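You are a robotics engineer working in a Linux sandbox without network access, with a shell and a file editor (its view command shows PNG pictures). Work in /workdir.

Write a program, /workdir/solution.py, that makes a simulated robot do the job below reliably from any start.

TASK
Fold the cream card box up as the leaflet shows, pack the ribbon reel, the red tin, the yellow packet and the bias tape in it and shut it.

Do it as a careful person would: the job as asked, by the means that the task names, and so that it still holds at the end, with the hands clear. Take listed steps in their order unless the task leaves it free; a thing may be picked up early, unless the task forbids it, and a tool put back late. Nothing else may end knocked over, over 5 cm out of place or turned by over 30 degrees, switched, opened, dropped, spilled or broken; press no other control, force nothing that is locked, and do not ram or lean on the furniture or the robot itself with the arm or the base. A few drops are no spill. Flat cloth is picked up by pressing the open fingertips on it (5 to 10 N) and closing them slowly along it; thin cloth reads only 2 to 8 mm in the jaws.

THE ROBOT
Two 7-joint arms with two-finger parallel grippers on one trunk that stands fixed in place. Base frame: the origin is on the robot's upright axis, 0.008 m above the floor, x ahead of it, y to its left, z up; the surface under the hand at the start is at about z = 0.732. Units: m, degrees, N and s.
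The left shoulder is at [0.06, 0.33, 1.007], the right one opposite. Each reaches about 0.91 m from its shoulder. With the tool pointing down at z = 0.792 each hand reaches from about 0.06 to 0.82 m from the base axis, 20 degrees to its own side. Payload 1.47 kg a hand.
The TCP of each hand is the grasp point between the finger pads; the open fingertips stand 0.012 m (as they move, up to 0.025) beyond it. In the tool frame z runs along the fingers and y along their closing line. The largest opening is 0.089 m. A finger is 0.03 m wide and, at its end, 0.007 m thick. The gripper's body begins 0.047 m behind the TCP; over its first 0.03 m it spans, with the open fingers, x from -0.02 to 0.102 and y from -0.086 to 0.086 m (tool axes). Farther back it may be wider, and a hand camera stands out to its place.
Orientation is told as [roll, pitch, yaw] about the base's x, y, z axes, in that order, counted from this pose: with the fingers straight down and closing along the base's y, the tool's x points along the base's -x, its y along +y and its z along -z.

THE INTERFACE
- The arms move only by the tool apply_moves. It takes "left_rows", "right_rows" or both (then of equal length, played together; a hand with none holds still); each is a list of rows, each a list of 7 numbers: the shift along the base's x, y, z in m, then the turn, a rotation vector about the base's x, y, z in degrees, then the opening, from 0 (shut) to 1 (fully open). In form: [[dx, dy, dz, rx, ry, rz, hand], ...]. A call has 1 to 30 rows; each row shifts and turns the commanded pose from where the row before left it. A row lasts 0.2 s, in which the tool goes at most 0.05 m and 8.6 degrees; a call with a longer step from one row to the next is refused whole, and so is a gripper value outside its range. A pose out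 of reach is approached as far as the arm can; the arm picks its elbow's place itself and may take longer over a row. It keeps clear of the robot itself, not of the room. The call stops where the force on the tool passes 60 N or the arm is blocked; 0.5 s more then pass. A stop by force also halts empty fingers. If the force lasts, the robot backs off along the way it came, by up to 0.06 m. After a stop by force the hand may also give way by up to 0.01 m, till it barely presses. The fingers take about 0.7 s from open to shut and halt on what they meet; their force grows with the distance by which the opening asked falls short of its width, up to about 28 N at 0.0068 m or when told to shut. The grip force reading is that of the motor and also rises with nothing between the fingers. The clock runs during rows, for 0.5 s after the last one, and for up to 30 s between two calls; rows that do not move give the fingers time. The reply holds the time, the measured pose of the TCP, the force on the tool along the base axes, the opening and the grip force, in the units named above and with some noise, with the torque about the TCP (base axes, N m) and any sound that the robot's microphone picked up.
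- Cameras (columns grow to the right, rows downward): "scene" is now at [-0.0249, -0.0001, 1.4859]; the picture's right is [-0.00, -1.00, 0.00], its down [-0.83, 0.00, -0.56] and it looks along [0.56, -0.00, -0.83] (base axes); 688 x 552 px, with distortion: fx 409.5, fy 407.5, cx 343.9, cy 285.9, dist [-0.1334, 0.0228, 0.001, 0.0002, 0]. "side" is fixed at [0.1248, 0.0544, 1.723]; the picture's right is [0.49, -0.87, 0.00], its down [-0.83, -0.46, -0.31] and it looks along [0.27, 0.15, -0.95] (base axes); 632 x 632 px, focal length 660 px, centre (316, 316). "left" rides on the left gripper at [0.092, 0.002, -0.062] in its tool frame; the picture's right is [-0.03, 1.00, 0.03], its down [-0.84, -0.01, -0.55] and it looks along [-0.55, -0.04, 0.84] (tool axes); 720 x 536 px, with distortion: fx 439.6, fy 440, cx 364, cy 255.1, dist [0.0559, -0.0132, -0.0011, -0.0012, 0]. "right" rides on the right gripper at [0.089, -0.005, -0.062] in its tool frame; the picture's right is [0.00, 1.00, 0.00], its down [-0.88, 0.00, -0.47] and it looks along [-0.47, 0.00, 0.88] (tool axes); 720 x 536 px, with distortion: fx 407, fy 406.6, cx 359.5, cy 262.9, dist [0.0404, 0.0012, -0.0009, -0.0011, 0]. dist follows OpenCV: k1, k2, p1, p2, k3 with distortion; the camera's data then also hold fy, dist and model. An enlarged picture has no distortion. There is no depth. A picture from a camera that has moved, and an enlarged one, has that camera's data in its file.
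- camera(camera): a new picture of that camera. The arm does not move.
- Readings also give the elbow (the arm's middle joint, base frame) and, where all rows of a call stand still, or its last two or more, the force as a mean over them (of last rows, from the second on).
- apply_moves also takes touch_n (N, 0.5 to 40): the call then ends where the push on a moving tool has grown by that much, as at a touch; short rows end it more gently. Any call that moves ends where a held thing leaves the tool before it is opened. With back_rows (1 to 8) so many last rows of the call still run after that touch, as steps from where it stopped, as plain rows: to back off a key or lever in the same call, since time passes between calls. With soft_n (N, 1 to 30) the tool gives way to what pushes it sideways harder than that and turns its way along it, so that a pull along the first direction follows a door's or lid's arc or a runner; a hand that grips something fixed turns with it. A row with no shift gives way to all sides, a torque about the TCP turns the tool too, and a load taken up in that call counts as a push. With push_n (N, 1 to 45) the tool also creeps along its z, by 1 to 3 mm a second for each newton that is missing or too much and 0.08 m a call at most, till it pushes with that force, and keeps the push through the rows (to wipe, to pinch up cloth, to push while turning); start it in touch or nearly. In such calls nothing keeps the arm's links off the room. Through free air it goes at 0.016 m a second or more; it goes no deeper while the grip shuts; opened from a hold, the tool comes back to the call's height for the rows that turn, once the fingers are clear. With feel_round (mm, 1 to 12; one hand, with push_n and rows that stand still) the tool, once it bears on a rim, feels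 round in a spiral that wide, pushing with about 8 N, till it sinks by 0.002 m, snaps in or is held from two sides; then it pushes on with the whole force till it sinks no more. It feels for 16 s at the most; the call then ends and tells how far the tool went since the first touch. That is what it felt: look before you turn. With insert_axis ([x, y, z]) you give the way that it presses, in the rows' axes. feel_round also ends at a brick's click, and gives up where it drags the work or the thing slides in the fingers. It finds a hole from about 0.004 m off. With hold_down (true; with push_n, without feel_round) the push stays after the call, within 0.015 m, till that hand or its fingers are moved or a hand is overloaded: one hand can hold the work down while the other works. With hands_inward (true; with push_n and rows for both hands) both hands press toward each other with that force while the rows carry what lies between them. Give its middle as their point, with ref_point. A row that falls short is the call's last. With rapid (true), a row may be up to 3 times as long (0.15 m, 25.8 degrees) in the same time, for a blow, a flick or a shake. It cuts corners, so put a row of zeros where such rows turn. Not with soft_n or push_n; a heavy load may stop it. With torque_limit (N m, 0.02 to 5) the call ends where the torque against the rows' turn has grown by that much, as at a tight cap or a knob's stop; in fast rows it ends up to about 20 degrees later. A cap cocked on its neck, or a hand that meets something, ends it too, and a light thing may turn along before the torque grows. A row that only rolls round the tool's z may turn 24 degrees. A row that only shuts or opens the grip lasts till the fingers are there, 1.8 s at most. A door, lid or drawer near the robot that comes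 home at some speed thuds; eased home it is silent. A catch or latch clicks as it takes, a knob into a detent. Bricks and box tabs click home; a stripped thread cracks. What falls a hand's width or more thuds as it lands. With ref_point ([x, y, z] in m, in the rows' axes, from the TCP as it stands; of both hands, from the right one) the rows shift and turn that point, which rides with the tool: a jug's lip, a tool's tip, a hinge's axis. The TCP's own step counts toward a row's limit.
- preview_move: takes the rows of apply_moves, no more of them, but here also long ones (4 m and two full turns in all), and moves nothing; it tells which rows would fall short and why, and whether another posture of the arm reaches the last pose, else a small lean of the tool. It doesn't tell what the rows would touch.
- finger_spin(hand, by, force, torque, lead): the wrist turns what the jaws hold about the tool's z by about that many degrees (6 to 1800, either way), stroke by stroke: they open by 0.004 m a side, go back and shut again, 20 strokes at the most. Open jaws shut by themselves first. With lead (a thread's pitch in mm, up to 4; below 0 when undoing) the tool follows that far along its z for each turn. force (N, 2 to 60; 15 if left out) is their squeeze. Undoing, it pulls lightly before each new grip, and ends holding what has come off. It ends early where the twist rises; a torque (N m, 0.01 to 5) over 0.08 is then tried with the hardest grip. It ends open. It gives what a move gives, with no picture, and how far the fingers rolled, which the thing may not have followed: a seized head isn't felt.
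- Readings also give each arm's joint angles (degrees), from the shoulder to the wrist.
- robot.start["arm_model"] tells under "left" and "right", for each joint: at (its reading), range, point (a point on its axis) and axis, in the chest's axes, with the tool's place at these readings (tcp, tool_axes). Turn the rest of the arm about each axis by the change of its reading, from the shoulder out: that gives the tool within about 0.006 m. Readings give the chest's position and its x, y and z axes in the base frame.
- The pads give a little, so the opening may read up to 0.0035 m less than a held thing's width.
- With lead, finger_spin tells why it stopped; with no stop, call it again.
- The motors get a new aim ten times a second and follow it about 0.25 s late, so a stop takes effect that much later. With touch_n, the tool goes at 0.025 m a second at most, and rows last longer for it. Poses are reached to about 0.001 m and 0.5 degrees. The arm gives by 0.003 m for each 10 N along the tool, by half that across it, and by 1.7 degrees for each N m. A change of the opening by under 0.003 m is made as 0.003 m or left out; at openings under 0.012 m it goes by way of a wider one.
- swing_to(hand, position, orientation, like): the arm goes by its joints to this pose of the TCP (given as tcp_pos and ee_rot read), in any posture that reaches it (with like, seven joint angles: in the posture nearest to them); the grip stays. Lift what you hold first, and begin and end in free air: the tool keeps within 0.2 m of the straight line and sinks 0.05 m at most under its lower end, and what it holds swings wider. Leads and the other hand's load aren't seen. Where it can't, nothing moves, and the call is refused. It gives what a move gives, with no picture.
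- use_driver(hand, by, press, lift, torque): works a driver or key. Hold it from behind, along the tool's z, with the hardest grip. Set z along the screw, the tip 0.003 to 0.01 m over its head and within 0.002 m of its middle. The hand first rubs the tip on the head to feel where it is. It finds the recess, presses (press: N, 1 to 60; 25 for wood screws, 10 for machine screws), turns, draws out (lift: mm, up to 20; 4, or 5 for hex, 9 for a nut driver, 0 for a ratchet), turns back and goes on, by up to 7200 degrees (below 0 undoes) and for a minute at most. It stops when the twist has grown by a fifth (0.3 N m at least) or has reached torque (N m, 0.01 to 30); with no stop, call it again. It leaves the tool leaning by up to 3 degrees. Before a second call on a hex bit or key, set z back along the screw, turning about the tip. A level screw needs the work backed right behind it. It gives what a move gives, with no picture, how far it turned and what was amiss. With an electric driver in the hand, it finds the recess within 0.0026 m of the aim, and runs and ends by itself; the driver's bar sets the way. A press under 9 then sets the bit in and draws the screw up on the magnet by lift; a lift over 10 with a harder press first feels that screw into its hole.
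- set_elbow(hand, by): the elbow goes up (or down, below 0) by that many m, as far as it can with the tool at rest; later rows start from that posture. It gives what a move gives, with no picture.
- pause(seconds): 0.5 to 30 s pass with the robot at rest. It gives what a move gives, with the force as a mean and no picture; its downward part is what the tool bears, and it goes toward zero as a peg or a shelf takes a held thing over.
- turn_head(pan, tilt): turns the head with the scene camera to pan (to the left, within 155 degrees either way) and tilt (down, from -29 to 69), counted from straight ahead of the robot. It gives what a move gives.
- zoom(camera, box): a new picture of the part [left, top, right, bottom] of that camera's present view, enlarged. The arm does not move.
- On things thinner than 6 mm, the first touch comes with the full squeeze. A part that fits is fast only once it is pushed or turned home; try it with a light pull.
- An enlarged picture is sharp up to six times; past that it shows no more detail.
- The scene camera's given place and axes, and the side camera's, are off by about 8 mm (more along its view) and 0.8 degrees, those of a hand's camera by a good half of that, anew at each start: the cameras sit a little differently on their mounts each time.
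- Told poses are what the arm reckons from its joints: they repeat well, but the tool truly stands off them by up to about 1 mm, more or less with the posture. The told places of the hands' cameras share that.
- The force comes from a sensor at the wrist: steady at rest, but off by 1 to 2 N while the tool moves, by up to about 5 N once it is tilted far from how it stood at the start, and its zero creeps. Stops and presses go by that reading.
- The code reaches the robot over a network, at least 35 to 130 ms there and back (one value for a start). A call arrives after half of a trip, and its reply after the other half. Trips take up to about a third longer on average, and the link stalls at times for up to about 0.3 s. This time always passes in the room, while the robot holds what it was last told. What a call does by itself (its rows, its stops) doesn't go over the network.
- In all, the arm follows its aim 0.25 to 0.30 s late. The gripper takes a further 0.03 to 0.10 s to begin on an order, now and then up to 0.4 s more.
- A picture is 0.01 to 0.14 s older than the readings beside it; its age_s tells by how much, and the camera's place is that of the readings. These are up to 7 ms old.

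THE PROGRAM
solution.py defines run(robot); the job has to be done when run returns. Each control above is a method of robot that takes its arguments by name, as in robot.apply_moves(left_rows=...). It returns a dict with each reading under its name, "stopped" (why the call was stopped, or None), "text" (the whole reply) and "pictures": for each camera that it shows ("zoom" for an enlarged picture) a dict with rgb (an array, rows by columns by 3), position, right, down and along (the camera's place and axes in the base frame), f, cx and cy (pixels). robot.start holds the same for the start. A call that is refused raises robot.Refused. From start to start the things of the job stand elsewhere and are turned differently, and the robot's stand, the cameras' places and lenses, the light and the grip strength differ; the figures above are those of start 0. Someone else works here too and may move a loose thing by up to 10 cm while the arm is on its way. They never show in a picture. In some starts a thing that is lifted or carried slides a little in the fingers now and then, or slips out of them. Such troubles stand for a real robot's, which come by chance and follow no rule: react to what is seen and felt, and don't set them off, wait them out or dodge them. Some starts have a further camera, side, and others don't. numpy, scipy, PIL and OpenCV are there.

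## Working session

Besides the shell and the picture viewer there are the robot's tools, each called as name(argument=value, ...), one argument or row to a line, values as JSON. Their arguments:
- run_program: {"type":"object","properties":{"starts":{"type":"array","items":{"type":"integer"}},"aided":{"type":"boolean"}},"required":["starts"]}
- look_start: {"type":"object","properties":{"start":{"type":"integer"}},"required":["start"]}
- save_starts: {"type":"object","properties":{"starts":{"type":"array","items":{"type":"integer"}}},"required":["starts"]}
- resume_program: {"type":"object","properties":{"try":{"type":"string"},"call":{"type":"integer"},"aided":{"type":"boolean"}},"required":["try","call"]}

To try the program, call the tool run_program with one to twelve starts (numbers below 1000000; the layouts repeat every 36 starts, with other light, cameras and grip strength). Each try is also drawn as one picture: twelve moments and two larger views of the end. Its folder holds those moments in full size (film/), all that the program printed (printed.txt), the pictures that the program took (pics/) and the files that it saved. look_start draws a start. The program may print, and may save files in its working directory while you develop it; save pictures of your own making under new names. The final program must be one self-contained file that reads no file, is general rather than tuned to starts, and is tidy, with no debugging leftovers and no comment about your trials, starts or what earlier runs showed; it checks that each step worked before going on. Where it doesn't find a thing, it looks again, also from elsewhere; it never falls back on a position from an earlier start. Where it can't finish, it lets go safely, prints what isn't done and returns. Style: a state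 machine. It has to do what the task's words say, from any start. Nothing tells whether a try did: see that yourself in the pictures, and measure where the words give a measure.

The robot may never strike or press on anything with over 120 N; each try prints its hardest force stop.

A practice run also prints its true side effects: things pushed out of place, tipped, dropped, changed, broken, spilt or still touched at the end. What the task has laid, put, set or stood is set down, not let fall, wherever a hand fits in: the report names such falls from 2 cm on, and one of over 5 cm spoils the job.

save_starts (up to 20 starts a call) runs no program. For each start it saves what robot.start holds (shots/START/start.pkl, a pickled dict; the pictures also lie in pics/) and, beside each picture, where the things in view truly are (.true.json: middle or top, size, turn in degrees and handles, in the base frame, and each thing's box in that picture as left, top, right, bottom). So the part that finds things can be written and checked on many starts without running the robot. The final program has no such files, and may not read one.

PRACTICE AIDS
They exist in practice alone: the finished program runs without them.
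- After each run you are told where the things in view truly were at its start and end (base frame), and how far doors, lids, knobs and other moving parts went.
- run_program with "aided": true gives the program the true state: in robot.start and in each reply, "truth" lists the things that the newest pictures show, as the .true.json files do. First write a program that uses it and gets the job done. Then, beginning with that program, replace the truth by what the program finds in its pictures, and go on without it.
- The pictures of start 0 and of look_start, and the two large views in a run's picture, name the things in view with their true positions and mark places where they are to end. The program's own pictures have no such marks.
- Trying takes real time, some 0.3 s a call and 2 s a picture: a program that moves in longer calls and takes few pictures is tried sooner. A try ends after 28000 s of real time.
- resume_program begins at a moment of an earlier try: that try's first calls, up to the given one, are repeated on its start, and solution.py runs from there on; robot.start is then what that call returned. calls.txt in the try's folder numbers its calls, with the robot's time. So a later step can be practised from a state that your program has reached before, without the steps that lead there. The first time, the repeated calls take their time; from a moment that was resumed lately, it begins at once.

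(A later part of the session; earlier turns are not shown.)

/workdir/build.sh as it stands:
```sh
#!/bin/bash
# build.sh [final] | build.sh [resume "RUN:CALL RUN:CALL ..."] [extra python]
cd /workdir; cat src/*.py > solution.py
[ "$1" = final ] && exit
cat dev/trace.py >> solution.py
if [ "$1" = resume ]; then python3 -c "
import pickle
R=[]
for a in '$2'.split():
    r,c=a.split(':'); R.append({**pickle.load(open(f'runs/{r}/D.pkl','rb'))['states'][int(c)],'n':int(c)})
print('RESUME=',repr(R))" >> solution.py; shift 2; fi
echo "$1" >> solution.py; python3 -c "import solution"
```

```bash
cd /workdir && cat src/a_model.py src/c_arms.py
```

```text
"""Fold the cream card box, pack the four notions in it and shut it.

Units are mm, degrees and N.  Places on the box are given in its own frame: the
origin lies on the table under the middle of its floor, v points to the lid, u
to the far side wall and w up.  The job itself is the state machine in Job.
"""
import contextlib
import itertools
import re
from collections import Counter, namedtuple
from enum import Enum

import cv2
import numpy as np
from scipy import ndimage
from scipy.optimize import least_squares
from scipy.spatial.transform import Rotation

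LEFT, RIGHT, SCENE = "left", "right", "scene"
HANDS = (LEFT, RIGHT)
OTHER = {LEFT: RIGHT, RIGHT: LEFT}
UP = np.array([0.0, 0.0, 1.0])


class Setback(Exception):
    """A step did not work and may be tried again."""


# ---------------------------------------------------------------- geometry

def cos(angle):
    return np.cos(np.radians(angle))


def sin(angle):
    return np.sin(np.radians(angle))


def wrap(angle, period=360):
    return (angle + period / 2) % period - period / 2


def heading(angle):
    return np.array([cos(angle), sin(angle), 0.0])


def bearing(vector):
    return np.degrees(np.arctan2(vector[..., 1], vector[..., 0]))


def span(vector):
    """Level length of one or many vectors."""
    return np.hypot(vector[..., 0], vector[..., 1])


def at_most(vector, length):
    return vector * length / max(np.linalg.norm(vector), length)


def turn(axis, angle):
    return Rotation.from_rotvec(np.radians(angle) * np.asarray(axis, float)).as_matrix()


class Frame(namedtuple("Frame", "x y z yaw")):
    """A level frame, told in the robot's base frame."""

    def vector(self, local):
        return np.asarray(local, float) @ turn(UP, self.yaw).T

    def point(self, local):
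        return self.vector(local) + self[:3]

    def local(self, point):
        return (np.asarray(point, float) - self[:3]) @ turn(UP, self.yaw)

    def nudged(self, step):
        """Moved by a step along x, along y and round, the last in mm at 115 mm from the origin."""
        return Frame(self.x + step[0], self.y + step[1], self.z, self.yaw + step[2] / 2)

    def toward(self, other, share):
        return Frame(*(np.array(self) + share * (np.array(other) - self)))


# ---------------------------------------------------------------- the blank

CARD = 3.0
FAR, NEAR = 1, -1
BACK, FRONT = 1, -1

Panel = namedtuple("Panel", "parent hinge outward outline")


def cut_blank():
    """The panels of the flat blank, each hinged to its parent."""
    def across(parent, hinge, *half):
        outline = list(half) + [(-u, v) for u, v in reversed(half)]
        return Panel(parent, (0, hinge), 90 * np.sign(hinge), outline)

    panels = {
        "floor": across(None, 0, (86.5, -81.5), (86.5, 81.6)),
        "front": across("floor", -81.5, (87.9, -81.5), (87.9, -134.7)),
        "rim": across("front", -134.7, (83.6, -134.7), (83.3, -141.4)),
        "inner": across("rim", -141.4, (83.3, -141.4), (80.8, -192.2), (65, -192.2),
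                        (61.5, -195.4), (33.5, -195.4), (30, -192.2)),
        "back": across("floor", 81.6, (86.5, 81.6), (86.5, 134.5)),
        "lid": across("back", 134.5, (82.2, 134.5), (82.2, 287.7)),
        "flap": across("lid", 287.7, (77.4, 287.7), (65.2, 332.7)),
    }
    side = np.array([(86.5, -78.2), (139.7, -78.2), (139.7, 78.2), (86.5, 78.2)])
    ear = np.array([(90.4, 78.2), (137.7, 78.2), (137.7, 118.3), (128.3, 138.1), (90.4, 138.1)])
    wing = np.array([(82.2, 141.4), (91.5, 143.3), (101.5, 150.3), (110, 159.8), (119, 174),
                     (127.2, 190.7), (127.2, 263.2), (82.2, 281.3)])
    for su in (FAR, NEAR):
        panels["side", su] = Panel("floor", (86.5 * su, 0), 90 - 90 * su, side * (su, 1))
        panels["wing", su] = Panel("lid", (82.2 * su, 0), 90 - 90 * su, wing * (su, 1))
        for sv in (BACK, FRONT):
            panels["ear", su, sv] = Panel(("side", su), (0, 78.2 * sv), 90 * sv, ear * (su, sv))
    return panels


PANELS = cut_blank()


def folded_outline(name, folds):
    """A panel's mid-plane outline in the box frame, given the angles of the creases."""
    points = np.array([(u, v, CARD / 2) for u, v in PANELS[name].outline])
    while name is not None:
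        panel = PANELS[name]
        hinge = np.array([*panel.hinge, CARD / 2])
        crease = turn(heading(panel.outward - 90), folds.get(name, 0))
        points = hinge + (points - hinge) @ crease.T
        name = panel.parent
    return points


def along_outline(outline):
    """Points every 4 mm along an outline, clear of its corners, and its direction at each."""
    samples = []
    for corner, edge in zip(outline, np.roll(outline, -1, 0) - outline):
        length = np.linalg.norm(edge)
        samples += [(corner + edge * along / length, edge / length) for along in np.arange(4, length - 3, 4)]
    return np.swapaxes(samples, 0, 1)


# ---------------------------------------------------------------- the arms

OPEN, SHUT = 88.9, 0.0
UPRIGHT = np.zeros(3)
SHOULDER = {LEFT: np.array([60.0, 330.0, 1007.0]), RIGHT: np.array([60.0, -330.0, 1007.0])}
JOINT_GIVE = np.array([1.3, 0.85, 0.7, 1.15, 2.5, 2.15, 2.0]) * 1e-6
TOOL_GIVE = 0.135
MAX_OFFSET = 35
MAX_TWIST = 158
MAX_ROWS = 30


def tip_length(opening):
    """How far the fingertips stand beyond the TCP; the fingers swing on links."""
    return np.sqrt(55 ** 2 - (opening / 2 - 9) ** 2) - 30


def wrist_twist(hand, position, facing):
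    """How far the hand is turned from facing away from its shoulder."""
    return wrap(facing - bearing(position - SHOULDER[hand]))


def allowed_facing(hand, position, facing):
    """The nearest facing that the wrist can take there."""
    twist = wrist_twist(hand, position, facing)
    return facing - twist + np.clip(twist, -MAX_TWIST, MAX_TWIST)


def within_reach(hand, position, reach):
    """The position, drawn toward the shoulder if it is too far off."""
    arm = (position - SHOULDER[hand]) * (1, 1, 0)
    return position - arm * max(0, 1 - reach / span(arm))


class Pose(namedtuple("Pose", "position facing lean opening")):
    """A TCP pose.  The hand's camera is on the side that it faces; lean is a
    level vector, in degrees, toward which the wrist leans over the fingers."""

    @classmethod
    def from_readings(cls, readings, hand):
        axes = Rotation.from_euler("xyz", readings[hand + "_ee_rot"], degrees=True).as_matrix()
        lean = heading(bearing(axes[:, 2])) * np.degrees(np.arctan2(span(axes[:, 2]), axes[2, 2]))
        facing = bearing(-axes[:, 0] @ turn(np.cross(UP, lean), 1))
        return cls(1000 * np.array(readings[hand + "_tcp_pos"]), facing, lean,
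                   1000 * readings[hand + "_width"])

    @property
    def axes(self):
        return turn(np.cross(UP, self.lean), 1) @ turn(UP, self.facing) @ np.diag([1, -1, -1])

    def shifted(self, shift):
        return self._replace(position=self.position + shift)

    def no_lower_than(self, z):
        return self.shifted(UP * max(0, z - self.position[2]))


class Tip(namedtuple("Tip", "frame facing opening lean aside", defaults=(SHUT, UPRIGHT, 0.0))):
    """A spot level with the fingertips, aside along the closing line, guided in some frame."""

    def at(self, point, **changes):
        tip = self._replace(**changes)
        pose = Pose(tip.frame.point(point), tip.frame.yaw + tip.facing,
                    tip.frame.vector(tip.lean), tip.opening)
        return pose.shifted(-pose.axes @ (0, tip.aside, tip_length(tip.opening)))

    def where(self, pose):
        return self.frame.local(pose.position + pose.axes @ (0, self.aside, tip_length(self.opening)))


class Arms:
    """Moves the hands along lists of poses and keeps track of what was last commanded."""

    def __init__(self, robot):
        self.robot, self.start = robot, robot.start
        self.readings = dict(robot.start)
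        self.aim = {hand: self.pose(hand) for hand in HANDS}
        self.carrying = False
        self.clicks = 0

    def call(self, control, **arguments):
        try:
            reply = getattr(self.robot, control)(**arguments)
        except self.robot.Refused as refusal:
            raise Setback(f"{control} was refused: {refusal}") from refusal
        self.readings.update(reply)
        for hand in HANDS:
            if hand + "_mean force" in reply:
                self.readings[hand + "_force"] = reply[hand + "_mean force"]
        self.clicks += str(reply.get("heard")).count("click")
        return reply

    def pose(self, hand):
        return Pose.from_readings(self.readings, hand)

    def force(self, hand):
        return np.array(self.readings[hand + "_force"])

    def grip(self, hand):
        return self.readings[hand + "_grasp_force"]

    def compliance(self, hand):
        """How far the hand gives way to a force, in mm/N, in the arm's present posture."""
        model = self.start["arm_model"][hand]
        turns = np.subtract(self.readings[hand + "_joint angles"], model["at"])
        frame, origin, joints = np.array(self.start["chest axes"]).T, np.zeros(3), []
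        for axis, point, angle in zip(model["axis"], 1000 * np.array(model["point"]), turns):
            pivot = origin + frame @ point
            joints.append((frame @ axis, pivot))
            frame = frame @ turn(axis, angle)
            origin = pivot - frame @ point
        tcp = origin + frame @ model["tcp"] * 1000
        jacobian = np.array([np.cross(axis, tcp - pivot) for axis, pivot in joints])
        along = self.pose(hand).axes[:, 2]
        return (jacobian.T * JOINT_GIVE) @ jacobian + TOOL_GIVE * (np.eye(3) + np.outer(along, along))

    def against(self, hand, pose, force):
        """What to command so that the hand stands at the pose while that force acts on it."""
        return pose.shifted(-self.compliance(hand) @ force)

    def bear(self, hand, force):
        """Correct the aim of a hand that presses on something, till it feels that force or slides."""
        start = self.pose(hand).position
        for _ in range(5):
            missing = force - self.force(hand)
            if np.linalg.norm(missing) < 2.5 or span(self.pose(hand).position - start) > 1.5:
                return
            goal = self.against(hand, self.aim[hand], at_most(missing, 20))
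            offset = goal.position - self.pose(hand).position
            goal = goal.shifted(at_most(offset, MAX_OFFSET) - offset)
            if np.linalg.norm(goal.position - self.aim[hand].position) < 0.3:
                return
            self.move(hand, [goal], pace=5, settle=2)

    def resync(self, hand):
        self.aim[hand] = self.pose(hand)._replace(opening=self.aim[hand].opening)

    def track(self, hand, path, pace, swivel):
        """One pose for each row; turns go the way round that the wrist allows."""
        poses = [self.aim[hand]]
        for goal in path:
            start = poses[-1]
            shift, tilt = goal.position - start.position, goal.lean - start.lean
            spin = wrap(goal.facing - start.facing)
            if abs(spin) > 30:
                twist = (wrist_twist(hand, goal.position, goal.facing)
                         - wrist_twist(hand, start.position, start.facing))
                spin = twist + wrap(spin - twist)
            rows = max(np.linalg.norm(shift) / pace, np.hypot(spin, span(tilt)) / swivel)
            for share in np.linspace(0, 1, max(1, int(np.ceil(rows - 1e-6))) + 1)[1:]:
                poses.append(Pose(start.position + share * shift, start.facing + share * spin,
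                                  start.lean + share * tilt, goal.opening))
        return poses[1:]

    def rows(self, hand, poses):
        return [[*((b.position - a.position) / 1000).tolist(),
                 *Rotation.from_matrix(b.axes @ a.axes.T).as_rotvec(degrees=True).tolist(),
                 float(np.clip(b.opening / OPEN, 0, 1))]
                for a, b in zip([self.aim[hand]] + poses, poses)]

    def move_both(self, paths, pace=40, swivel=8, settle=0, **options):
        """Play the hands' paths together, then stand for some rows.  True if a touch ended it."""
        tracks = {hand: self.track(hand, path, pace, swivel) for hand, path in paths.items()}
        count = max(map(len, tracks.values())) + settle
        tracks = {hand: track + track[-1:] * (count - len(track)) for hand, track in tracks.items()}
        rows = {hand + "_rows": self.rows(hand, track[:MAX_ROWS]) for hand, track in tracks.items()}
        reply = self.call("apply_moves", **rows, **options)
        stop = re.search(r"stopped in row (\d+)", reply["text"])
        played = min(count, int(stop[1]) if stop else MAX_ROWS)
        self.aim.update({hand: track[played - 1] for hand, track in tracks.items()})
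        if reply["stopped"]:
            if self.take_stop(reply, list(paths)):
                return True
            played = min(played, count - 1)
        elif "out of reach" in reply["text"]:
            self.take_shortfall(paths)
        rest = {hand: track[played:] for hand, track in tracks.items()}
        return played < count and self.move_both(rest, pace, swivel, **options)

    def move(self, hand, path, **options):
        return self.move_both({hand: path}, **options)

    def take_stop(self, reply, moving):
        """A stop resets the commanded poses, and so also ends the other hand's press."""
        slack = {hand: [self.aim[hand]] for hand in HANDS if hand not in moving and self.lag(hand) > 8}
        if slack:
            self.call("pause", seconds=0.5)
            slack = {hand: path for hand, path in slack.items() if self.force(hand)[2] < 12}
        for hand in moving + list(slack):
            self.resync(hand)
        touched = "as much as was asked" in reply["text"]
        if not touched and (self.carrying or "held thing left" not in reply["text"]):
            raise Setback(f"the move was stopped: {reply['stopped']}")
        if slack:
            self.move_both(slack, pace=5)
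        return touched

    def take_shortfall(self, moving):
        short = [hand for hand in moving if self.lag(hand) > 15]
        for hand in moving:
            self.resync(hand)
        if short:
            raise Setback(f"the {short[0]} hand could not get there")

    def lag(self, hand):
        return np.linalg.norm(self.pose(hand).position - self.aim[hand].position)

    def rise(self, hand, z):
        self.move(hand, [self.aim[hand].no_lower_than(z)])

    def travel(self, hand, goal, z):
        """Go up to height z, across, and down to a goal in free air."""
        above = goal.no_lower_than(z)
        self.move(hand, [self.aim[hand].no_lower_than(z)] * 2 + [above], settle=1)
        if self.lag(hand) > 1.5:
            self.resync(hand)
        if np.linalg.norm(goal.position - self.aim[hand].position) > 0.1:
            self.move(hand, [goal], pace=20)

    def stand_aside(self, hand):
        """Swing the hand beside its shoulder, out of the head's view and with the elbow up.

        A swing strays from the straight line, so a low hand first draws up and away from the work.
        """
        side, aim = np.sign(SHOULDER[hand][1]), self.aim[hand]
        aside = np.array([280, 470 * side, 1020])
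        if aim.position[2] < aside[2] - 40:
            away = aim.shifted(at_most(aside - aim.position, 150)).no_lower_than(aside[2])
            with contextlib.suppress(Setback):
                self.move(hand, [aim.no_lower_than(TABLE_Z + 150), away], pace=30)
        self.call("swing_to", hand=hand, position=(aside / 1000).tolist(),
                  orientation=[0, 0, -90 * side], like=[-33, -44, 0, 145, 0, 79, 57])
        self.resync(hand)
```

```bash
cd /workdir && cat src/d_plan.py src/e_eyes.py dev/trace.py
```

```text
# ---------------------------------------------------------------- planning the table

# Zones are lists of rectangles in the box frame: half width in u, least and greatest v.
# reaches: a hand, a point that it works at, its facing there, its greatest distance from the shoulder.
# supports: a point, and how far inside the free table top it has to lie.
# brink: a point that is pried at, on the table or beyond it, but not at its very edge.
Stage = namedtuple("Stage", "card work reaches supports brink")
TRAY_STAGE = Stage(
    card=[(143, -142, 158), (100, -212, 0), (130, 0, 335)],
    work=[(165, -160, 160), (100, -205, 0), (35, -228, 0)],
    reaches=[(RIGHT, (86, -48), -90, 690), (RIGHT, (0, -30), -90, 640), (RIGHT, (-86, -48), -90, 690),
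             (LEFT, (130, 40), 90, 690), (LEFT, (0, 45), 90, 640), (LEFT, (-100, 16), 90, 690)],
    supports=[((0, -60), 85), ((0, 60), 85), ((0, -138), 50), ((0, 200), 20),
              ((165, -160), 15), ((165, 0), 15), ((165, 160), 15), ((130, 280), 15), ((65, 335), 10)],
    brink=(-143, 16))
LID_STAGE = Stage(
    card=[(95, -110, 135), (130, 135, 335)],
    work=[(190, 110, 280), (35, 0, 355)],
    reaches=[(RIGHT, (0, 168), -90, 650), (LEFT, (90, 214), 90, 690), (LEFT, (-90, 214), 90, 690),
             (LEFT, (0, 380), 0, 690), (LEFT, (0, 0), 0, 690)],
    supports=[((0, -60), 85), ((0, 60), 85), ((0, 168), 60), ((0, 280), 30),
              ((100, -90), 20), ((155, 140), 15), ((155, 280), 15), ((65, 355), 10)],
    brink=(-130, 214))
MIN_REACH, UPRIGHT_REACH = 270, 670


def outside(zone, place, points):
    """How far points lie outside a zone; place is x, y, z and yaw, each a number or an array."""
    x, y, _, yaw = place
    dx, dy = points[..., 0] - x, points[..., 1] - y
    u, v = dx * cos(yaw) + dy * sin(yaw), dy * cos(yaw) - dx * sin(yaw)
    return np.min([np.hypot(np.maximum(abs(u) - half, 0), v - np.clip(v, low, high))
                   for half, low, high in zone], axis=0)


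def clearance(stage, box, place, points):
    """How clear points stay of sliding the box to a place and of working on it there."""
    way = [[a + share * (b - a) for a, b in zip(box, place)] for share in np.linspace(0, 1, 6)]
    return np.min([outside(stage.work, place, points)]
                  + [outside(stage.card, step, points) for step in way], axis=0)


def choose_place(stage, box, room, items):
    """Where the box should lie for a stage: in reach, on the table, with little to clear away."""
    grid = np.mgrid[330:700:10, -150:300:10, -45:46:5].reshape(3, -1)
    x, y, yaw = np.c_[(box.x, box.y, box.yaw), grid]

    def spot(u, v):
        return np.stack([x + u * cos(yaw) - v * sin(yaw), y + u * sin(yaw) + v * cos(yaw), 0 * x], -1)

    fault = sum(np.maximum(margin - WORKSPACE.read(room, spot(*point)), 0)
                for point, margin in stage.supports)
    fault += np.maximum(20 - abs(WORKSPACE.read(room, spot(*stage.brink))), 0)
    for hand, point, facing, reach in stage.reaches:
        distance = span(spot(*point) - SHOULDER[hand])
        fault += abs(distance - np.clip(distance, MIN_REACH, reach))
        fault += 5 * np.maximum(abs(wrist_twist(hand, spot(*point), yaw + facing)) - MAX_TWIST, 0)
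    slide = np.hypot(x - box.x, y - box.y) + 2 * abs(yaw - box.yaw)
    cost = 10 * fault + 0.3 * slide + 40 * (slide > 0) + abs(yaw - 5)
    for item in items:
        cost += 40 * (clearance(stage, box, (x, y, box.z, yaw), item.centre) < item.length / 2 + 8)
    best = cost.argmin()
    return Frame(x[best], y[best], box.z, yaw[best])


def choose_parking(item, others, room, clear):
    """A free spot on the table for an item; clear tells each cell's distance from the box's way."""
    cells = WORKSPACE.points(item.centre[2])
    distance = span(cells - SHOULDER[RIGHT])
    fault = np.maximum(item.length / 2 + 25 - clear, 0) + 3 * np.maximum(60 - room, 0)
    fault += abs(distance - np.clip(distance, MIN_REACH, UPRIGHT_REACH - 20))
    for other in others:
        fault += np.maximum((item.length + other.length) / 2 + 35 - span(cells - other.centre), 0)
    cost = 20 * fault + span(cells - item.centre)
    return cells[np.unravel_index(cost.argmin(), cost.shape)]


class Grasp(namedtuple("Grasp", "facing pitch width opening")):
    def at(self, centre):
        """The right hand's pose, with its fingers round an item that stands there."""
        tip = Tip(Frame(*centre, self.facing), 0, self.width, self.pitch * heading(0))
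        return tip.at((0, 0, 4 + 15 * abs(sin(self.pitch))))._replace(opening=self.opening)


def choose_grasp(item, others, room, walls, shunned, former):
    """How to take an item so that the fingers have space.

    walls gives the distance from the box, which the fingers' wide upper links
    have to clear too.  shunned lists facings that did not work.  A former
    grasp is kept, unless another is much better.
    """
    if item.name in ROUND:
        options = [(facing, item.width) for facing in range(0, 360, 15)]
    else:
        options = [(item.yaw + quarter, item.length if quarter % 180 else item.width)
                   for quarter in range(0, 360, 90)]
    excess = max(0, span(item.centre - SHOULDER[RIGHT]) - UPRIGHT_REACH)
    ranked = []
    for facing, width in options:
        twist = wrist_twist(RIGHT, item.centre, facing)
        pitch = -min(35, excess / 3.5 / cos(twist)) if abs(twist) < 60 and excess > 15 else 0
        short = max(0, excess - 15 + 3.5 * pitch * cos(twist))
        change = min(20, abs(wrap(facing - former.facing))) if former else 0
        hand = Frame(*item.centre, facing)
        for gap in (12, 8, 5):
            opening = min(OPEN, width + 2 * gap)
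            fingers, links = (hand.point([(x, side * (opening / 2 + y), 0) for x in (-15, 0, 15)
                                          for y in depths for side in (1, -1)])
                              for depths in ((0, 13), (0, 10, 20, 30)))
            space = min([walls(links).min()] + [other.distance(fingers).min() for other in others])
            cost = (30 * max(0, 5 - space) + 30 * max(0, 5 - walls(fingers).min())
                    + 10 * short + 10 * max(0, abs(twist) - MAX_TWIST) + 5 * change
                    + 200 * sum(abs(wrap(facing - tried)) < 20 for tried in shunned)
                    + 2 * max(0, -25 - WORKSPACE.read(room, hand.point([(110, 0, 0)]))[0])
                    + 3 * (width - opening) + 100 * (width > item.width) + 0.1 * abs(twist + 90))
            ranked.append((cost, Grasp(facing, pitch, width, opening)))
    return min(ranked)[1]


# ---------------------------------------------------------------- keeping track of things

CLEAR_HEIGHT = 130
FACING = {LEFT: 90, RIGHT: -90}
HEAD_POSES = ((0, 56), (20, 52), (-20, 52), (0, 42))


class Bench:
    """What is known of the table, the box and the items, and the looks that keep it true."""

    def __init__(self, arms):
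        self.arms = arms
        self.cameras, self.folds, self.items = {}, {}, {}
        self.box = Frame(520, 100, TABLE_Z, 0)
        self.room = None
        self.head_poses = itertools.cycle(HEAD_POSES)

    def view(self, camera):
        return View(self.cameras[camera], self.arms.call("camera", camera=camera)["pictures"][camera])

    def close_up(self, scene, v, radius):
        """An enlarged picture of the box from the head."""
        pixels = scene.project(self.box.point([(0, v, 0) + radius * heading(a) for a in range(0, 360, 30)]))
        corners = np.clip([pixels.min(0), pixels.max(0)], 0, scene.rgb.shape[1::-1])
        reply = self.arms.call("zoom", camera=SCENE, box=corners.astype(int).ravel().tolist())
        return View(scene.camera, reply["pictures"]["zoom"])

    def turn_head(self):
        pan, tilt = next(self.head_poses)
        self.arms.call("turn_head", pan=pan, tilt=tilt)

    def view_from(self, hand, position, facing):
        position = within_reach(hand, position, UPRIGHT_REACH)
        pose = Pose(position, allowed_facing(hand, position, facing), UPRIGHT, OPEN)
        self.arms.travel(hand, pose, self.box.z + CLEAR_HEIGHT)
        return self.view(hand)

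    def view_over(self, hand, v):
        return self.view_from(hand, self.box.point((0, v, 190)), self.box.yaw + FACING[hand])

    def overview(self):
        for hand in HANDS:
            self.arms.stand_aside(hand)
        return self.view(SCENE)

    def survey(self):
        """Find the flat blank, feel its height, calibrate the cameras on it and map the table."""
        self.cameras = {SCENE: Camera(1), LEFT: Camera(0.6), RIGHT: Camera(0.6)}
        scene = self.overview()
        ahead = abs(WORKSPACE.xy - (560, 120)).max(-1) <= 260
        scene.learn_colours(ahead, ahead)
        self.box = search_box(scene, Frame(520, 100, TABLE_Z, 0), {}, 350, 180)
        if fit_box(scene, self.box, {}).match.share < 0.3:
            raise Setback("the blank is not in view")
        views = [self.close_up(scene, 60, 330)]
        self.box = self.box._replace(z=self.feel_height())
        from_blank = distance_from_blank(self.box)
        for hand, v, facing in ((RIGHT, -150, -90), (LEFT, 150, -70), (LEFT, 130, 90)):
            views.append(self.view_from(hand, self.box.point((-30, v, 210)), self.box.yaw + facing))
            views[-1].learn_colours(from_blank < -25, from_blank < 90)
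        matches = [view.match(sight_box(view, self.box, {}, 70, 6).box, {}, 20) for view in views]
        for reach in (16, 8, 4, 3, 3):
            self.box, misfit = calibrate([match for match in matches if match.share > 0.3], self.box)
            matches = [view.match(self.box, {}, reach) for view in views]
        if misfit > 1.5 or sum(match.share > 0.3 for match in matches) < 3:
            raise Setback("the views of the blank disagree")
        self.room = map_table(scene, self.box)
        self.spot_items(scene, SLOTS)

    def feel_height(self):
        tip = Tip(self.box, FACING[LEFT])
        self.arms.travel(LEFT, tip.at((-30, 50, 35)), self.box.z + CLEAR_HEIGHT)
        if not self.arms.move(LEFT, [tip.at((-30, 50, -25))], pace=3, touch_n=3):
            raise Setback("the finger did not meet the blank")
        height = self.box.z + tip.where(self.arms.pose(LEFT))[2] - CARD
        self.arms.rise(LEFT, height + CLEAR_HEIGHT)
        self.arms.stand_aside(LEFT)
        return height

    def spot_items(self, scene, names):
        """Rough places of items from the head, which is turned if one does not show."""
        grid = Grid((550, 0), 500, 2)
        on_table = WORKSPACE.read(self.room, grid.xy) > -5
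        for _ in HEAD_POSES:
            found = {name: find_item(scene, name, self.box.z, grid, on_table) for name in names}
            for name, item in found.items():
                if item:
                    self.items[name] = item._replace(length=USUAL_SIZE[name][0], width=USUAL_SIZE[name][1])
            names = [name for name, item in found.items() if not item]
            if not names:
                return
            self.turn_head()
            scene = self.view(SCENE)
        raise Setback("cannot see the " + " or the ".join(names))

    def locate(self, hand, v):
        """Find the box exactly, from a hand that stands over its middle line.

        Less of its outline has to show where that only confirms its place.
        """
        for _ in range(3):
            view = self.view_over(hand, v)
            box, match, doubt = sight_box(view, self.box, self.folds, 110, 21)
            shift = span(np.subtract(box, self.box))
            if match.share < (0.2 if shift < 6 else 0.33) or doubt > 3:
                break
            self.box = box
            if shift < 20:
                return view
        raise Setback("the box is not where it was")

    def check_fold(self, name, least, hand, v):
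        """See that a panel which was folded square has stayed up."""
        self.folds[name] = 89
        view = self.locate(hand, v)
        self.folds[name] = measure_fold(view, self.box, self.folds, name)
        if self.folds[name] < least:
            raise Setback(f"the {name[0]} sprang back")

    def check_lid(self):
        """See from the head that the back wall and the lid have stayed up."""
        scene = self.overview()
        self.folds = max(({**self.folds, "back": angle, "lid": angle / 3} for angle in range(0, 71, 3)),
                         key=lambda folds: scene.match(self.box, folds, 3).share)
        if self.folds["back"] < 33:
            raise Setback("the lid fell back")

    def find_again(self):
        """Look for the box from the head, with both hands out of the way."""
        scene = self.overview()
        box, match, _ = sight_box(scene, self.box, self.folds, 200, 60)
        if match.share > 0.2:
            self.box = box

    def in_box(self, item):
        return outside([(85, -80, 80)], self.box, item.centre) == 0

    def measure_items(self, view):
        """Update the items that show whole near where they were; give their names."""
        seen = []
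        for name, known in self.items.items():
            grid = Grid(known.centre, 150, 1)
            item = find_item(view, name, self.box.z + CARD * self.in_box(known), grid,
                             WORKSPACE.read(self.room, grid.xy) > -5)
            if item and item.whole and view.shows(item.centre + UP * ITEM_HEIGHT, item.length / 2 + 4):
                self.items[name] = item
                seen.append(name)
        return seen

    def others(self, name):
        return [item for item in self.items.values() if item.name != name]

    def from_walls(self, points):
        """Level distance of points from the parts of the box that stand up."""
        if "front" not in self.folds:
            return np.full(len(points), 100.0)
        local = self.box.local(points)
        tray = abs(np.maximum(abs(local[:, 0]) - 86, abs(local[:, 1]) - 78)) - 4
        return np.minimum(tray, outside([(88, 100, 320)], self.box, points))


# ======== development tracing (not part of the final program)
import sys, pickle, traceback, time
np.set_printoptions(precision=1, suppress=True, linewidth=200)
_NAMES=dict(zip(['right side','left side','right front ear','left front ear','right back ear','left back ear','front wall','wall top','inner wall','back wall','lid','right lid wing','left lid wing','lid flap'],'Sr Sl EFr EFl EBr EBl F T I B L Wr Wl Fl'.split()))
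_T={}; _prev={}; _V=[]; _job=[None]; _n=[0]
def _f(a,p=0): return ','.join('%.*f'%(p,x) for x in a)
_call=Arms.call
def _traced(self,control,**kw):
    r=_call(self,control,**kw); _n[0]+=1; job=_job[0]
    tr=r.get('truth') or []
    for t in tr if isinstance(tr,list) else tr['things']: _T[t['name']]=t
    st=[f for f in traceback.extract_stack()[:-1] if f.name not in('move','move_both','<listcomp>','play','view')]
    o='%d %s:%d %s'%(_n[0],st[-1].name,st[-1].lineno,'' if control=='apply_moves' else control)
    for h in HANDS:
        if h+'_rows' in kw or control=='pause':
            p=self.pose(h); o+=' %s(%s) w%.1f F(%s)'%(h[0],_f(job.box.local(p.position+p.axes[:,2]*tip_length(p.opening)),1),p.opening,_f(job.force(h),1))
            if self.grip(h)>1 and 20<p.opening<85: o+=' g%.1f'%self.grip(h)
    for n,k in _NAMES.items():
        t=_T.get('cream card box '+n)
        if t and abs(t['now']-_prev.get(k,0))>FINE: o+=' %s=%.*f'%(k,FINE<1,t['now']); _prev[k]=t['now']
    t=_T.get('cream card box')
    if t:
        e=np.r_[job.box.local(1000*np.array(t['centre']))[:2],wrap(t['yaw']-job.box.yaw,180),t['tilt']]
        if abs(e-_prev.get('e',0)).max()>.9: o+=' box(%s)'%_f(e,1); _prev['e']=e
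    for l in r['text'].split('\n'):
        if l.startswith(('stopped','heard')) or 'out of reach' in l: o+=' !touch' if 'as much as' in l else ' !!'+l[:140]
    print(o)
    for k,p in (r.get('pictures') or {}).items():
        _V.append(dict(n=_n[0],cam=kw['camera'],pic={**p,'rgb':cv2.imencode('.png',p['rgb'])[1]},truth=dict(_T),box=tuple(job.box),folds=dict(job.bench.folds),where=[f.name for f in st[-4:]]))
    return r
Arms.call=_traced
def _spy(name,fmt):
    g=globals()[name]
    def w(*a,**k):
        r=g(*a,**k); print('  #',name,fmt(r)); return r
    globals()[name]=w
def _sb(r):
    t=_T.get('cream card box'); e=' err(%s)'%_f(np.r_[r.box.local(1000*np.array(t['centre']))[:2],wrap(t['yaw']-r.box.yaw,180)],1) if t else ''
    return '%s n%d share %.2f doubt %.1f%s'%(_f(r.box,1),len(r.match.points),r.match.share,r.doubt,e)
_spy('sight_box',_sb); _spy('calibrate',lambda r:_f([*r[0],r[1]],2)); _spy('choose_place',_f); _mf=measure_fold; _spy('measure_fold',lambda r:'%d'%r)
_cl=Bench.check_lid
def _check_lid(self):
    try: _cl(self)
    finally: print('  # lid',self.folds['back'],self.folds['lid'])
Bench.check_lid=_check_lid
_mi=Bench.measure_items
def _measure(self,view):
    seen=_mi(self,view); o=''
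    for n in seen:
        it=self.items[n]; t=_T.get(n); o+=' %s(%s|%.0fx%.0f%s)'%(n.split()[1],_f(self.box.local(it.centre)[:2]),it.length,it.width,' e%.0f'%span(it.centre-1000*np.array(t['centre'])) if t else '')
    print('  # items',o); return seen
Bench.measure_items=_measure
for _s in list(State)[:-1]:
    def _mk(name):
        g=getattr(Job,name)
        def w(self): print('==',name,'call',_n[0],'t',self.arms.readings['time_s']); _save(self,name); return g(self)
        return w
    setattr(Job,_s.name.lower(),_mk(_s.name.lower()))
_S={}
def _save(job,name):
    b=job.bench
    _S[_n[0]]=dict(state=name,box=tuple(map(float,b.box)),folds=dict(b.folds),items={n:(i.centre.tolist(),*map(float,i[2:])) for n,i in b.items.items()},cams={k:(c.mount.tolist(),None if c.white is None else c.white.tolist(),None if c.white is None else float(c.table_blue)) for k,c in b.cameras.items()},
        room=None if b.room is None else cv2.imencode('.png',(b.room>0).astype(np.uint8))[1].tobytes(),aim={h:[np.array(x).tolist() for x in p] for h,p in job.arms.aim.items()},seats={h:[np.array(x).tolist() for x in p] for h,p in job.seats.items()})
RESUME=None; STOP=None; FINE=1.5
def run(robot):
    sys.stdout=open('log.txt','w',buffering=1)
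    job=_job[0]=Job(robot); state=State.SURVEY
    if RESUME:
        R=min(RESUME,key=lambda R:sum(span(np.array(R['aim'][h][0])-job.arms.pose(h).position) for h in HANDS)); b=job.bench; state=State[R['state'].upper()]; b.box=Frame(*R['box']); b.folds=R['folds']; _n[0]=R['n']
        b.items={n:Item(n,np.array(v[0]),*v[1:]) for n,v in R['items'].items()}
        for k,(m,w,t) in R['cams'].items():
            c=b.cameras[k]=Camera(1); c.mount=np.array(m); c.white=np.array(w,np.float32); c.table_blue=t
        b.room=WORKSPACE.distance(cv2.imdecode(np.frombuffer(R['room'],np.uint8),0)==0)
        P=lambda v:Pose(np.array(v[0]),v[1],np.array(v[2]),v[3])
        job.arms.aim={h:P(v) for h,v in R['aim'].items()}; job.seats={h:P(v) for h,v in R['seats'].items()}
    if STOP: setattr(Job,STOP,lambda self:State.DONE)
    job.state=state
    try: job.run()
    except Exception: traceback.print_exc(file=sys.stdout)
    print('END',' '.join('%s=%.0f'%(k,_T['cream card box '+n]['now']) for n,k in _NAMES.items() if 'cream card box '+n in _T))
    pickle.dump(dict(views=_V,states=_S),open('D.pkl','wb'))
def ONCE():
    def r(self,state): raise RuntimeError('no retry')
    Job.recover=r
def FAIL(name,times=1):
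    g=getattr(Job,name); k=[0]
    def w(self,*a):
        k[0]+=1
        if k[0]<=times: raise Setback('forced')
        return g(self,*a)
    setattr(Job,name,w)
```

```bash
cd /workdir && sed -n 1,156p src/f_job.py; sed -n 222,292p src/f_job.py; sed -n 390,402p src/f_job.py; sed -n 458,521p src/f_job.py
```

```text
# ---------------------------------------------------------------- the job

WALL_TOP = 57
EAR_SPLAY = -17
SET_TIME = 8
CREASE_TORQUE = 210
RIM_LOAD, RIM_LEAN = 22, 38
TABS = 2
PINCHED = 1.2
SLOTS = {REEL: (30, 34), TIN: (-35, 39), PACKET: (37, -31), TAPE: (-39, -26)}


class State(Enum):
    SURVEY = "finding the blank and the items"
    PLACE_BLANK = "laying the blank within reach"
    SIDES = "folding up the sides"
    BACK_EARS = "folding in the back ears"
    FRONT_EARS = "folding in the front ears"
    FRONT_WALL = "folding up the front wall"
    INNER_WALL = "rolling the inner wall into its slots"
    PLACE_TRAY = "bringing the lid within reach"
    WINGS = "folding up the lid's wings"
    FLAP = "folding up the lid's flap"
    BACK_WALL = "folding up the back wall and the lid"
    PACK = "packing the items"
    SHUT = "shutting the lid"
    DONE = "done"


RETRIES = {state: 8 if state is State.PACK else 4 for state in State}


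class Job:
    """The state machine: each state's method does a step, checks it and names the next state."""

    def __init__(self, robot):
        self.arms = Arms(robot)
        self.bench = Bench(self.arms)
        self.state = State.SURVEY
        self.setbacks = Counter()
        self.seats = {}
        self.shunned = {name: [] for name in SLOTS}
        self.slots = {name: itertools.cycle([(u, v), (0.88 * u, 0.88 * v)]) for name, (u, v) in SLOTS.items()}
        self.placed = set()
        self.rim = -67.5

    @property
    def box(self):
        return self.bench.box

    @property
    def effort(self):
        """Creases are pressed harder when a step is tried again."""
        return 1 + 0.15 * min(self.setbacks[self.state], 2)

    @property
    def make_do(self):
        """When packing has gone wrong often, an item may lie anywhere in the box, also on another."""
        return self.setbacks[State.PACK] > 4

    def run(self):
        upset = False
        try:
            while self.state is not State.DONE and self.setbacks[self.state] <= RETRIES[self.state]:
                try:
                    if upset:
                        self.recover()
                    self.state, upset = getattr(self, self.state.name.lower())(), False
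                except Setback as setback:
                    print(f"Setback in {self.state.value}: {setback}.")
                    self.setbacks[self.state] += 1
                    upset = True
        finally:
            self.finish()

    def recover(self):
        self.let_go()
        if self.state is State.SURVEY:
            self.bench.turn_head()
        else:
            self.bench.find_again()

    def finish(self):
        if self.state is State.DONE:
            print("The box is folded, packed and shut.")
            return
        states = list(State)
        print("Not done:", "; ".join(state.value for state in states[states.index(self.state):-1]) + ".")
        with contextlib.suppress(Setback):
            self.let_go()

    def let_go(self):
        """Set down what is held and draw the hands up and apart, the one that holds the box last."""
        if self.arms.carrying:
            self.set_down()
        for hand in sorted(HANDS, key=lambda hand: hand in self.seats):
            self.unload(hand)
            if PINCHED < self.arms.pose(hand).opening < 15:
                self.arms.move(hand, [self.arms.aim[hand]._replace(opening=40)], settle=3)
            above = self.arms.aim[hand].no_lower_than(self.box.z + 260)
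            self.arms.move(hand, [above.shifted(20 * heading(self.box.yaw + FACING[hand]))], pace=20)
            self.arms.resync(hand)

    # ------------------------------------------------------------ shared moves

    def travel(self, hand, goal):
        self.arms.travel(hand, goal, self.box.z + CLEAR_HEIGHT)

    def against(self, hand, pose, force):
        return self.arms.against(hand, pose, self.box.vector(force))

    def force(self, hand):
        return self.arms.force(hand) @ turn(UP, self.box.yaw)

    def hold(self, hand, v, lean, load, height):
        """Press the box down with shut fingers on its middle line, leaning away from the other hand."""
        tip = Tip(self.box, FACING[hand], SHUT, lean * heading(FACING[hand]))
        seat = tip.at((0, v, height + 13 * sin(lean)))
        self.travel(hand, seat.shifted(5 * UP))
        self.seats[hand] = seat
        self.arms.move(hand, [self.against(hand, seat, load * UP)], pace=5, settle=2)

    def off_seat(self, hand):
        return (self.arms.pose(hand).position - self.seats[hand].position) @ turn(UP, self.box.yaw)

    def check_seat(self, hand):
        if abs(self.off_seat(hand)[2]) > 4:
            raise Setback("the holding hand is not on the box")

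    def brace(self, hand, force):
        """Press on the seat, ready for the sideways push of the other hand."""
        self.check_seat(hand)
        self.arms.bear(hand, self.box.vector(force))

    def unload(self, hand):
        if hand in self.seats:
            self.arms.move(hand, [self.seats.pop(hand)], pace=5, settle=2)

    def pin(self, hand, v, lean, watch):
        """Hold the box with one hand while the other watches that it is where it should be."""
        self.bench.locate(OTHER[hand], watch)
        aimed_at = self.box.point((0, v, 0))
        self.hold(hand, v, lean, 18, CARD)
        self.brace(hand, 36 * UP)
        self.bench.locate(OTHER[hand], watch)
        if span(self.box.point((0, v, 0)) - aimed_at) > 8:
            raise Setback("the box moved before it was held")

    def withdraw(self, hand, v):
        self.unload(hand)
        self.travel(hand, Tip(self.box, FACING[hand]).at((0, v, CLEAR_HEIGHT)))

    # ------------------------------------------------------------ folding

            self.brace(RIGHT, 36 * UP)
        else:
            self.arms.move(LEFT, [at(length, 35)])

    def fold_ear(self, hand, su, sv):
        """Sweep an ear round its corner and pinch it against its side, so that it stays in.

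        That makes the side sag, so the outer finger stands it upright again.
        """
        tip = Tip(self.box, FACING[hand])

        def at(inward, beyond, opening, height=22):
            return tip.at((su * (86.5 - inward), sv * (78.2 + beyond), height), opening=opening)

        self.travel(hand, at(-52, 55, SHUT, 9))
        self.arms.move(hand, [at(44 * sin(a) - 14, 44 * cos(a) + 16, SHUT, 9 + 8 * sin(a))
                              for a in range(0, 79, 13)], pace=10, settle=2)
        self.arms.move(hand, [at(20, 25, 20), at(10, 25, 40)] + [at(0, 25, 60)] * 3 + [at(0, -30, 60)],
                       pace=10, settle=2)
        self.arms.move(hand, [at(0, -30, opening) for opening in (45, 30, 20, 12)], settle=2)
        self.arms.move(hand, [at(0, -30, opening) for opening in (30, 45, 60, 80, 80)]
                       + [at(36, -30, 80, 40), at(40, -30, 80, 40)], pace=8, settle=2)
        self.arms.move(hand, [at(34, -30, 80, 42), at(34, -30, 80, 100)], pace=20)

    def survey(self):
        self.bench.survey()
        return State.PLACE_BLANK

    def place_blank(self):
        place = self.make_room(TRAY_STAGE, LID_STAGE)
        if place != self.box:
            self.withdraw(RIGHT, -200)
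            self.bench.locate(LEFT, 130)
            self.carry_blank(place)
            self.bench.locate(LEFT, 130)
            self.check_place(place)
        return State.SIDES

    def sides(self):
        self.withdraw(RIGHT, -200)
        self.pin(RIGHT, -30, 29, watch=130)
        for su in (FAR, NEAR):
            if self.bench.folds.get(("side", su), 0) < 80:
                self.fold_up(("side", su), 16, 53.2, overfold=(146, 17))
                self.bench.folds.update({("ear", su, sv): EAR_SPLAY for sv in (BACK, FRONT)})
                self.bench.check_fold(("side", su), 80, LEFT, 130)
        return State.BACK_EARS

    def back_ears(self):
        if RIGHT not in self.seats:
            self.pin(RIGHT, -30, 29, watch=130)
        self.fold_ears(LEFT, BACK)
        self.withdraw(RIGHT, -200)
        return State.FRONT_EARS

    def front_ears(self):
        self.hold_for_front()
        self.fold_ears(RIGHT, FRONT)
        return State.FRONT_WALL

    def fold_ears(self, hand, sv):
        for su in (FAR, NEAR):
            if self.bench.folds.get(("ear", su, sv), 0) < 80:
                self.fold_ear(hand, su, sv)
                self.bench.check_fold(("ear", su, sv), 80, hand, 130 * sv)

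    def hold_for_front(self):
        if LEFT not in self.seats:
            self.pin(LEFT, 45, 20, watch=-130)

    def front_wall(self):
            raise Setback("the tabs did not click into their slots")
        self.bench.folds.update(front=90, rim=90, inner=90)

    def place_tray(self):
        place = self.make_room(LID_STAGE)
        if place != self.box:
            self.bench.locate(RIGHT, -130)
            self.draw_tray(place)
            self.bench.locate(RIGHT, -130)
            self.check_place(place)
        return State.WINGS

    def wings(self):

    # ------------------------------------------------------------ moving the box

    def make_room(self, *stages):
        """Choose the box's place for the first stage, and park the items that are in its way."""
        bench, moves, start = self.bench, [], self.box
        for stage in stages:
            place = choose_place(stage, start, bench.room, bench.items.values())
            moves.append((stage, start, place))
            start = place
        clear = np.min([clearance(*move, WORKSPACE.xy) for move in moves], axis=0)
        for name in SLOTS:
            item = bench.items[name]
            if clearance(*moves[0], item.centre) < item.length / 2 + 5:
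                self.arms.stand_aside(LEFT)
                self.park(name, self.pick(name), clear)
        return moves[0][2]

    def way_to(self, place):
        steps = max(span(np.subtract(place, self.box)) / 8, abs(place.yaw - self.box.yaw) / 2, 1)
        return [self.box.toward(place, share) for share in np.linspace(0, 1, int(steps) + 2)[1:]]

    def check_place(self, place):
        if span(np.subtract(place, self.box)) > 15 or abs(place.yaw - self.box.yaw) > 5:
            raise Setback("the box did not follow the hand")

    def carry_blank(self, place):
        """Clamp the flat blank lightly between a pad of each hand, edge to edge, and slide it."""
        edges = {LEFT: np.array([-123, 138.1, 0]), RIGHT: np.array([-83, -192.2, 0])}
        outward = {hand: heading(FACING[hand]) for hand in HANDS}
        pads = {hand: Tip(self.box, 0, OPEN, 3 * outward[hand], -OPEN / 2 * outward[hand][1]) for hand in HANDS}

        def play(steps, **options):
            self.arms.move_both({hand: [
                self.arms.against(hand, pads[hand].at(edges[hand] + gap * outward[hand] + height * UP, frame=box),
                                  box.vector(push * outward[hand] + support * UP))
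                for box, gap, height, push, support in steps] for hand in HANDS}, **options)

        for hand in HANDS:
            self.travel(hand, pads[hand].at(edges[hand] + 5 * outward[hand] + 6 * UP))
        play([(self.box, 5, 0, 0, 4)] * 3 + [(self.box, 2, 0, 1, 3), (self.box, -0.5, 0, 6, 3)], pace=3, settle=3)
        for lift in (1.2, 1):
            edges = {hand: pads[hand].where(self.arms.pose(hand)) for hand in HANDS}
            play([(self.box, 0, lift, 5.5, 0)], settle=3)
        way = self.way_to(place)
        for first in range(0, len(way), 6):
            if min(self.force(hand) @ outward[hand] for hand in HANDS) < 1.5:
                raise Setback("the blank is not between the pads")
            play([(box, 0, 0.5, 5.5, 0) for box in way[first:first + 6]], settle=2)
            self.bench.box = way[first:first + 6][-1]
        play([(place, 0, 0.5, 0, 0), (place, 4, 0.5, 0, 0), (place, 5, 12, 0, 0)], pace=4)

    def draw_tray(self, place):
        """Take the tray by its front wall and slide it."""
        tip, grip = Tip(self.box, 0, 6), (0, -78, 35)
        self.travel(RIGHT, tip.at(grip, opening=40))
        self.arms.move(RIGHT, [tip.at(grip)], settle=4)
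        if self.arms.pose(RIGHT).opening < 6.5:
            self.arms.move(RIGHT, [tip.at(grip, opening=40)], settle=2)
            raise Setback("the front wall is not in the fingers")
        self.arms.move(RIGHT, [tip.at(grip, frame=box) for box in self.way_to(place)], settle=1)
        self.bench.box = place
        self.arms.move(RIGHT, [tip.at(grip, frame=place, opening=40)], settle=2)
```

```bash
cd /workdir && ./build.sh "
_spy('choose_parking',_f)
_spy('choose_grasp',_f)
_mv=Arms.move
def _move(self,hand,path,**o):
    r=_mv(self,hand,path,**o)
    if self.carrying:
        print('   base',self.pose(hand).position,'facing %.0f'%self.pose(hand).facing,'elbow',1000*np.array(self.readings[hand+'_elbow']),'F',self.force(hand),'T',self.readings[hand+'_torque'],self.readings[hand+'_joint angles'])
        if o.get('touch_n'):
            self.call('camera',camera='right'); self.call('camera',camera='scene'); self.call('camera',camera='side'); self.call('zoom',camera='scene',box=[280,100,520,300]); self.call('pause',seconds=1); raise RuntimeError('stop')
    return r
Arms.move=_move
Job.finish=lambda self:None
"
```

```text
(no output)
```

run_program(
  starts=[1079],
  aided=true,
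)

```text
start 1079: the program ran to its end; ended at 76 s after 36 calls; force stops 0; side effects: notion studs is still touched; picture: runs/139_start1079/film.png
truly, at the start (base frame, m): cream card box middle [0.605, 0.188, 0.75], turned -12.0 degrees; ribbon reel middle [0.367, -0.092, 0.758], turned -85.0 degrees; cream card box inside top [0.605, 0.19, 0.751], turned -12.0 degrees; red tin middle [0.554, -0.087, 0.757], turned 169.0 degrees; yellow packet middle [0.549, -0.228, 0.757], turned 15.0 degrees; bias tape middle [0.388, 0.013, 0.757], turned -119.0 degrees; cream card box left side middle [0.494, 0.211, 0.75], turned to -0.0 degrees (shut 90.0, open 0.0); cream card box left front ear middle [0.473, 0.106, 0.75], turned to -0.0 degrees (shut 90.0, open 0.0); cream card box left back ear middle [0.515, 0.316, 0.75], turned to 0.0 degrees (shut 90.0, open 0.0); cream card box front wall middle [0.583, 0.082, 0.75], turned to -0.0 degrees (shut 90.0, open 0.0); cream card box wall top middle [0.577, 0.053, 0.75], turned to -0.0 degrees (shut 90.0, open 0.0); cream card box inner wall middle [0.571, 0.024, 0.75], turned to -0.0 degrees (shut 90.0, open 0.0); cream card box back wall middle [0.626, 0.294, 0.75], turned to -0.0 degrees (shut 90.0, open 0.0); cream card box left lid wing middle [0.547, 0.419, 0.75], turned to 0.0 degrees (shut 90.0, open 0.0); cream card box right side middle [0.716, 0.166, 0.75], turned to -0.0 degrees (shut 90.0, open 0.0); cream card box right front ear middle [0.694, 0.06, 0.75], turned to -0.0 degrees (shut 90.0, open 0.0)
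truly, at the end (base frame, m): cream card box middle [0.605, 0.188, 0.75], turned -12.0 degrees; ribbon reel middle [0.367, -0.092, 0.758], turned -85.0 degrees; cream card box inside top [0.606, 0.19, 0.752], turned -12.0 degrees; red tin middle [0.676, -0.169, 0.787], turned 169.0 degrees; yellow packet middle [0.549, -0.228, 0.757], turned 15.0 degrees; bias tape middle [0.388, 0.013, 0.757], turned -119.0 degrees; cream card box inner wall middle [0.572, 0.024, 0.75], turned to -0.0 degrees (shut 90.0, open 0.0); cream card box right front ear middle [0.695, 0.06, 0.75], turned to 0.0 degrees (shut 90.0, open 0.0); cream card box wall top middle [0.578, 0.053, 0.75], turned to -0.0 degrees (shut 90.0, open 0.0); leaflet middle [0.904, -0.02, 0.881], turned -132.0 degrees; cream card box front wall middle [0.584, 0.082, 0.75], turned to 0.0 degrees (shut 90.0, open 0.0); cream card box right side middle [0.716, 0.165, 0.75], turned to 0.0 degrees (shut 90.0, open 0.0); cream card box left front ear middle [0.473, 0.105, 0.75], turned to 0.0 degrees (shut 90.0, open 0.0); cream card box left lid wing middle [0.548, 0.419, 0.75], turned to 0.0 degrees (shut 90.0, open 0.0); cream card box left back ear middle [0.516, 0.316, 0.75], turned to 0.0 degrees (shut 90.0, open 0.0); cream card box left side middle [0.494, 0.211, 0.75], turned to 0.0 degrees (shut 90.0, open 0.0)
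truly, parts that move: cream card box left side turns from 90 (shut) to 0 (open) degrees: -0 at the start, -0 to -0 on the way, 0 at the end; cream card box left front ear turns from 90 (shut) to 0 (open) degrees: -0 at the start, -0 to -0 on the way, 0 at the end; cream card box left back ear turns from 90 (shut) to 0 (open) degrees: 0 at the start, 0 to 0 on the way, 0 at the end; cream card box front wall turns from 90 (shut) to 0 (open) degrees: -0 at the start, -0 to -0 on the way, 0 at the end; cream card box wall top turns from 90 (shut) to 0 (open) degrees: -0 at the start, -0 to -0 on the way, -0 at the end; cream card box inner wall turns from 90 (shut) to 0 (open) degrees: -0 at the start, -0 to -0 on the way, -0 at the end; cream card box back wall turns from 90 (shut) to 0 (open) degrees: -0 at the start, -0 to -0 on the way, -0 at the end; cream card box left lid wing turns from 90 (shut) to 0 (open) degrees: 0 at the start, 0 to 0 on the way, 0 at the end
```

```bash
cd /workdir && tail -24 runs/139_start1079/log.txt | cut -c1-260; ls runs/139_start1079/pics | grep png | tail -5; python3 - <<'E'
from PIL import Image
import glob
P=sorted(glob.glob('/workdir/runs/139_start1079/pics/*.png'))[-4:]
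M=Image.new('RGB',(1300,1000))
for i,p in enumerate(P): M.paste(Image.open(p).resize((650,500)),(650*(i%2),500*(i//2)))
M.save('/workdir/m.png')
E
```

```text
    try: job.run()
         ~~~~~~~^^
  File "solution.py", line 1043, in run
    self.state, upset = getattr(self, self.state.name.lower())(), False
                        ~~~~~~~~~~~~~~~~~~~~~~~~~~~~~~~~~~~~~~^^
  File "solution.py", line 1726, in w
    def w(self): print('==',name,'call',_n[0],'t',self.arms.readings['time_s']); _save(self,name); return g(self)
                                                                                                          ~^^^^^^
  File "solution.py", line 1224, in place_blank
    place = self.make_room(TRAY_STAGE, LID_STAGE)
  File "solution.py", line 1446, in make_room
    self.park(name, self.pick(name), clear)
    ~~~~~~~~~^^^^^^^^^^^^^^^^^^^^^^^^^^^^^^
  File "solution.py", line 1576, in park
    self.carry(name, grasp, spot, allowed_facing(RIGHT, spot, grasp.facing + spin))
    ~~~~~~~~~~^^^^^^^^^^^^^^^^^^^^^^^^^^^^^^^^^^^^^^^^^^^^^^^^^^^^^^^^^^^^^^^^^^^^^
  File "solution.py", line 1549, in carry
    self.arms.move(RIGHT, [goal.shifted(-4 * UP)], pace=5, touch_n=4)
    ~~~~~~~~~~~~~~^^^^^^^^^^^^^^^^^^^^^^^^^^^^^^^^^^^^^^^^^^^^^^^^^^^
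  File "solution.py", line 1771, in _move
    self.call('camera',camera='right'); self.call('camera',camera='scene'); self.call('camera',camera='side'); self.call('zoom',camera='scene',box=[280,100,520,300]); self.call('pause',seconds=1); raise RuntimeError('stop')
                                                                                                                                                                                                     ^^^^^^^^^^^^^^^^^^^^^^^^^^
RuntimeError: stop
END Sr=0 Sl=0 EFr=0 EFl=0 EBr=0 EBl=0 F=0 T=-0 I=-0 B=-0 L=0 Wr=0 Wl=0 Fl=0
032_right.png
043_right.png
044_scene.png
045_side.png
046_zoom.png
```

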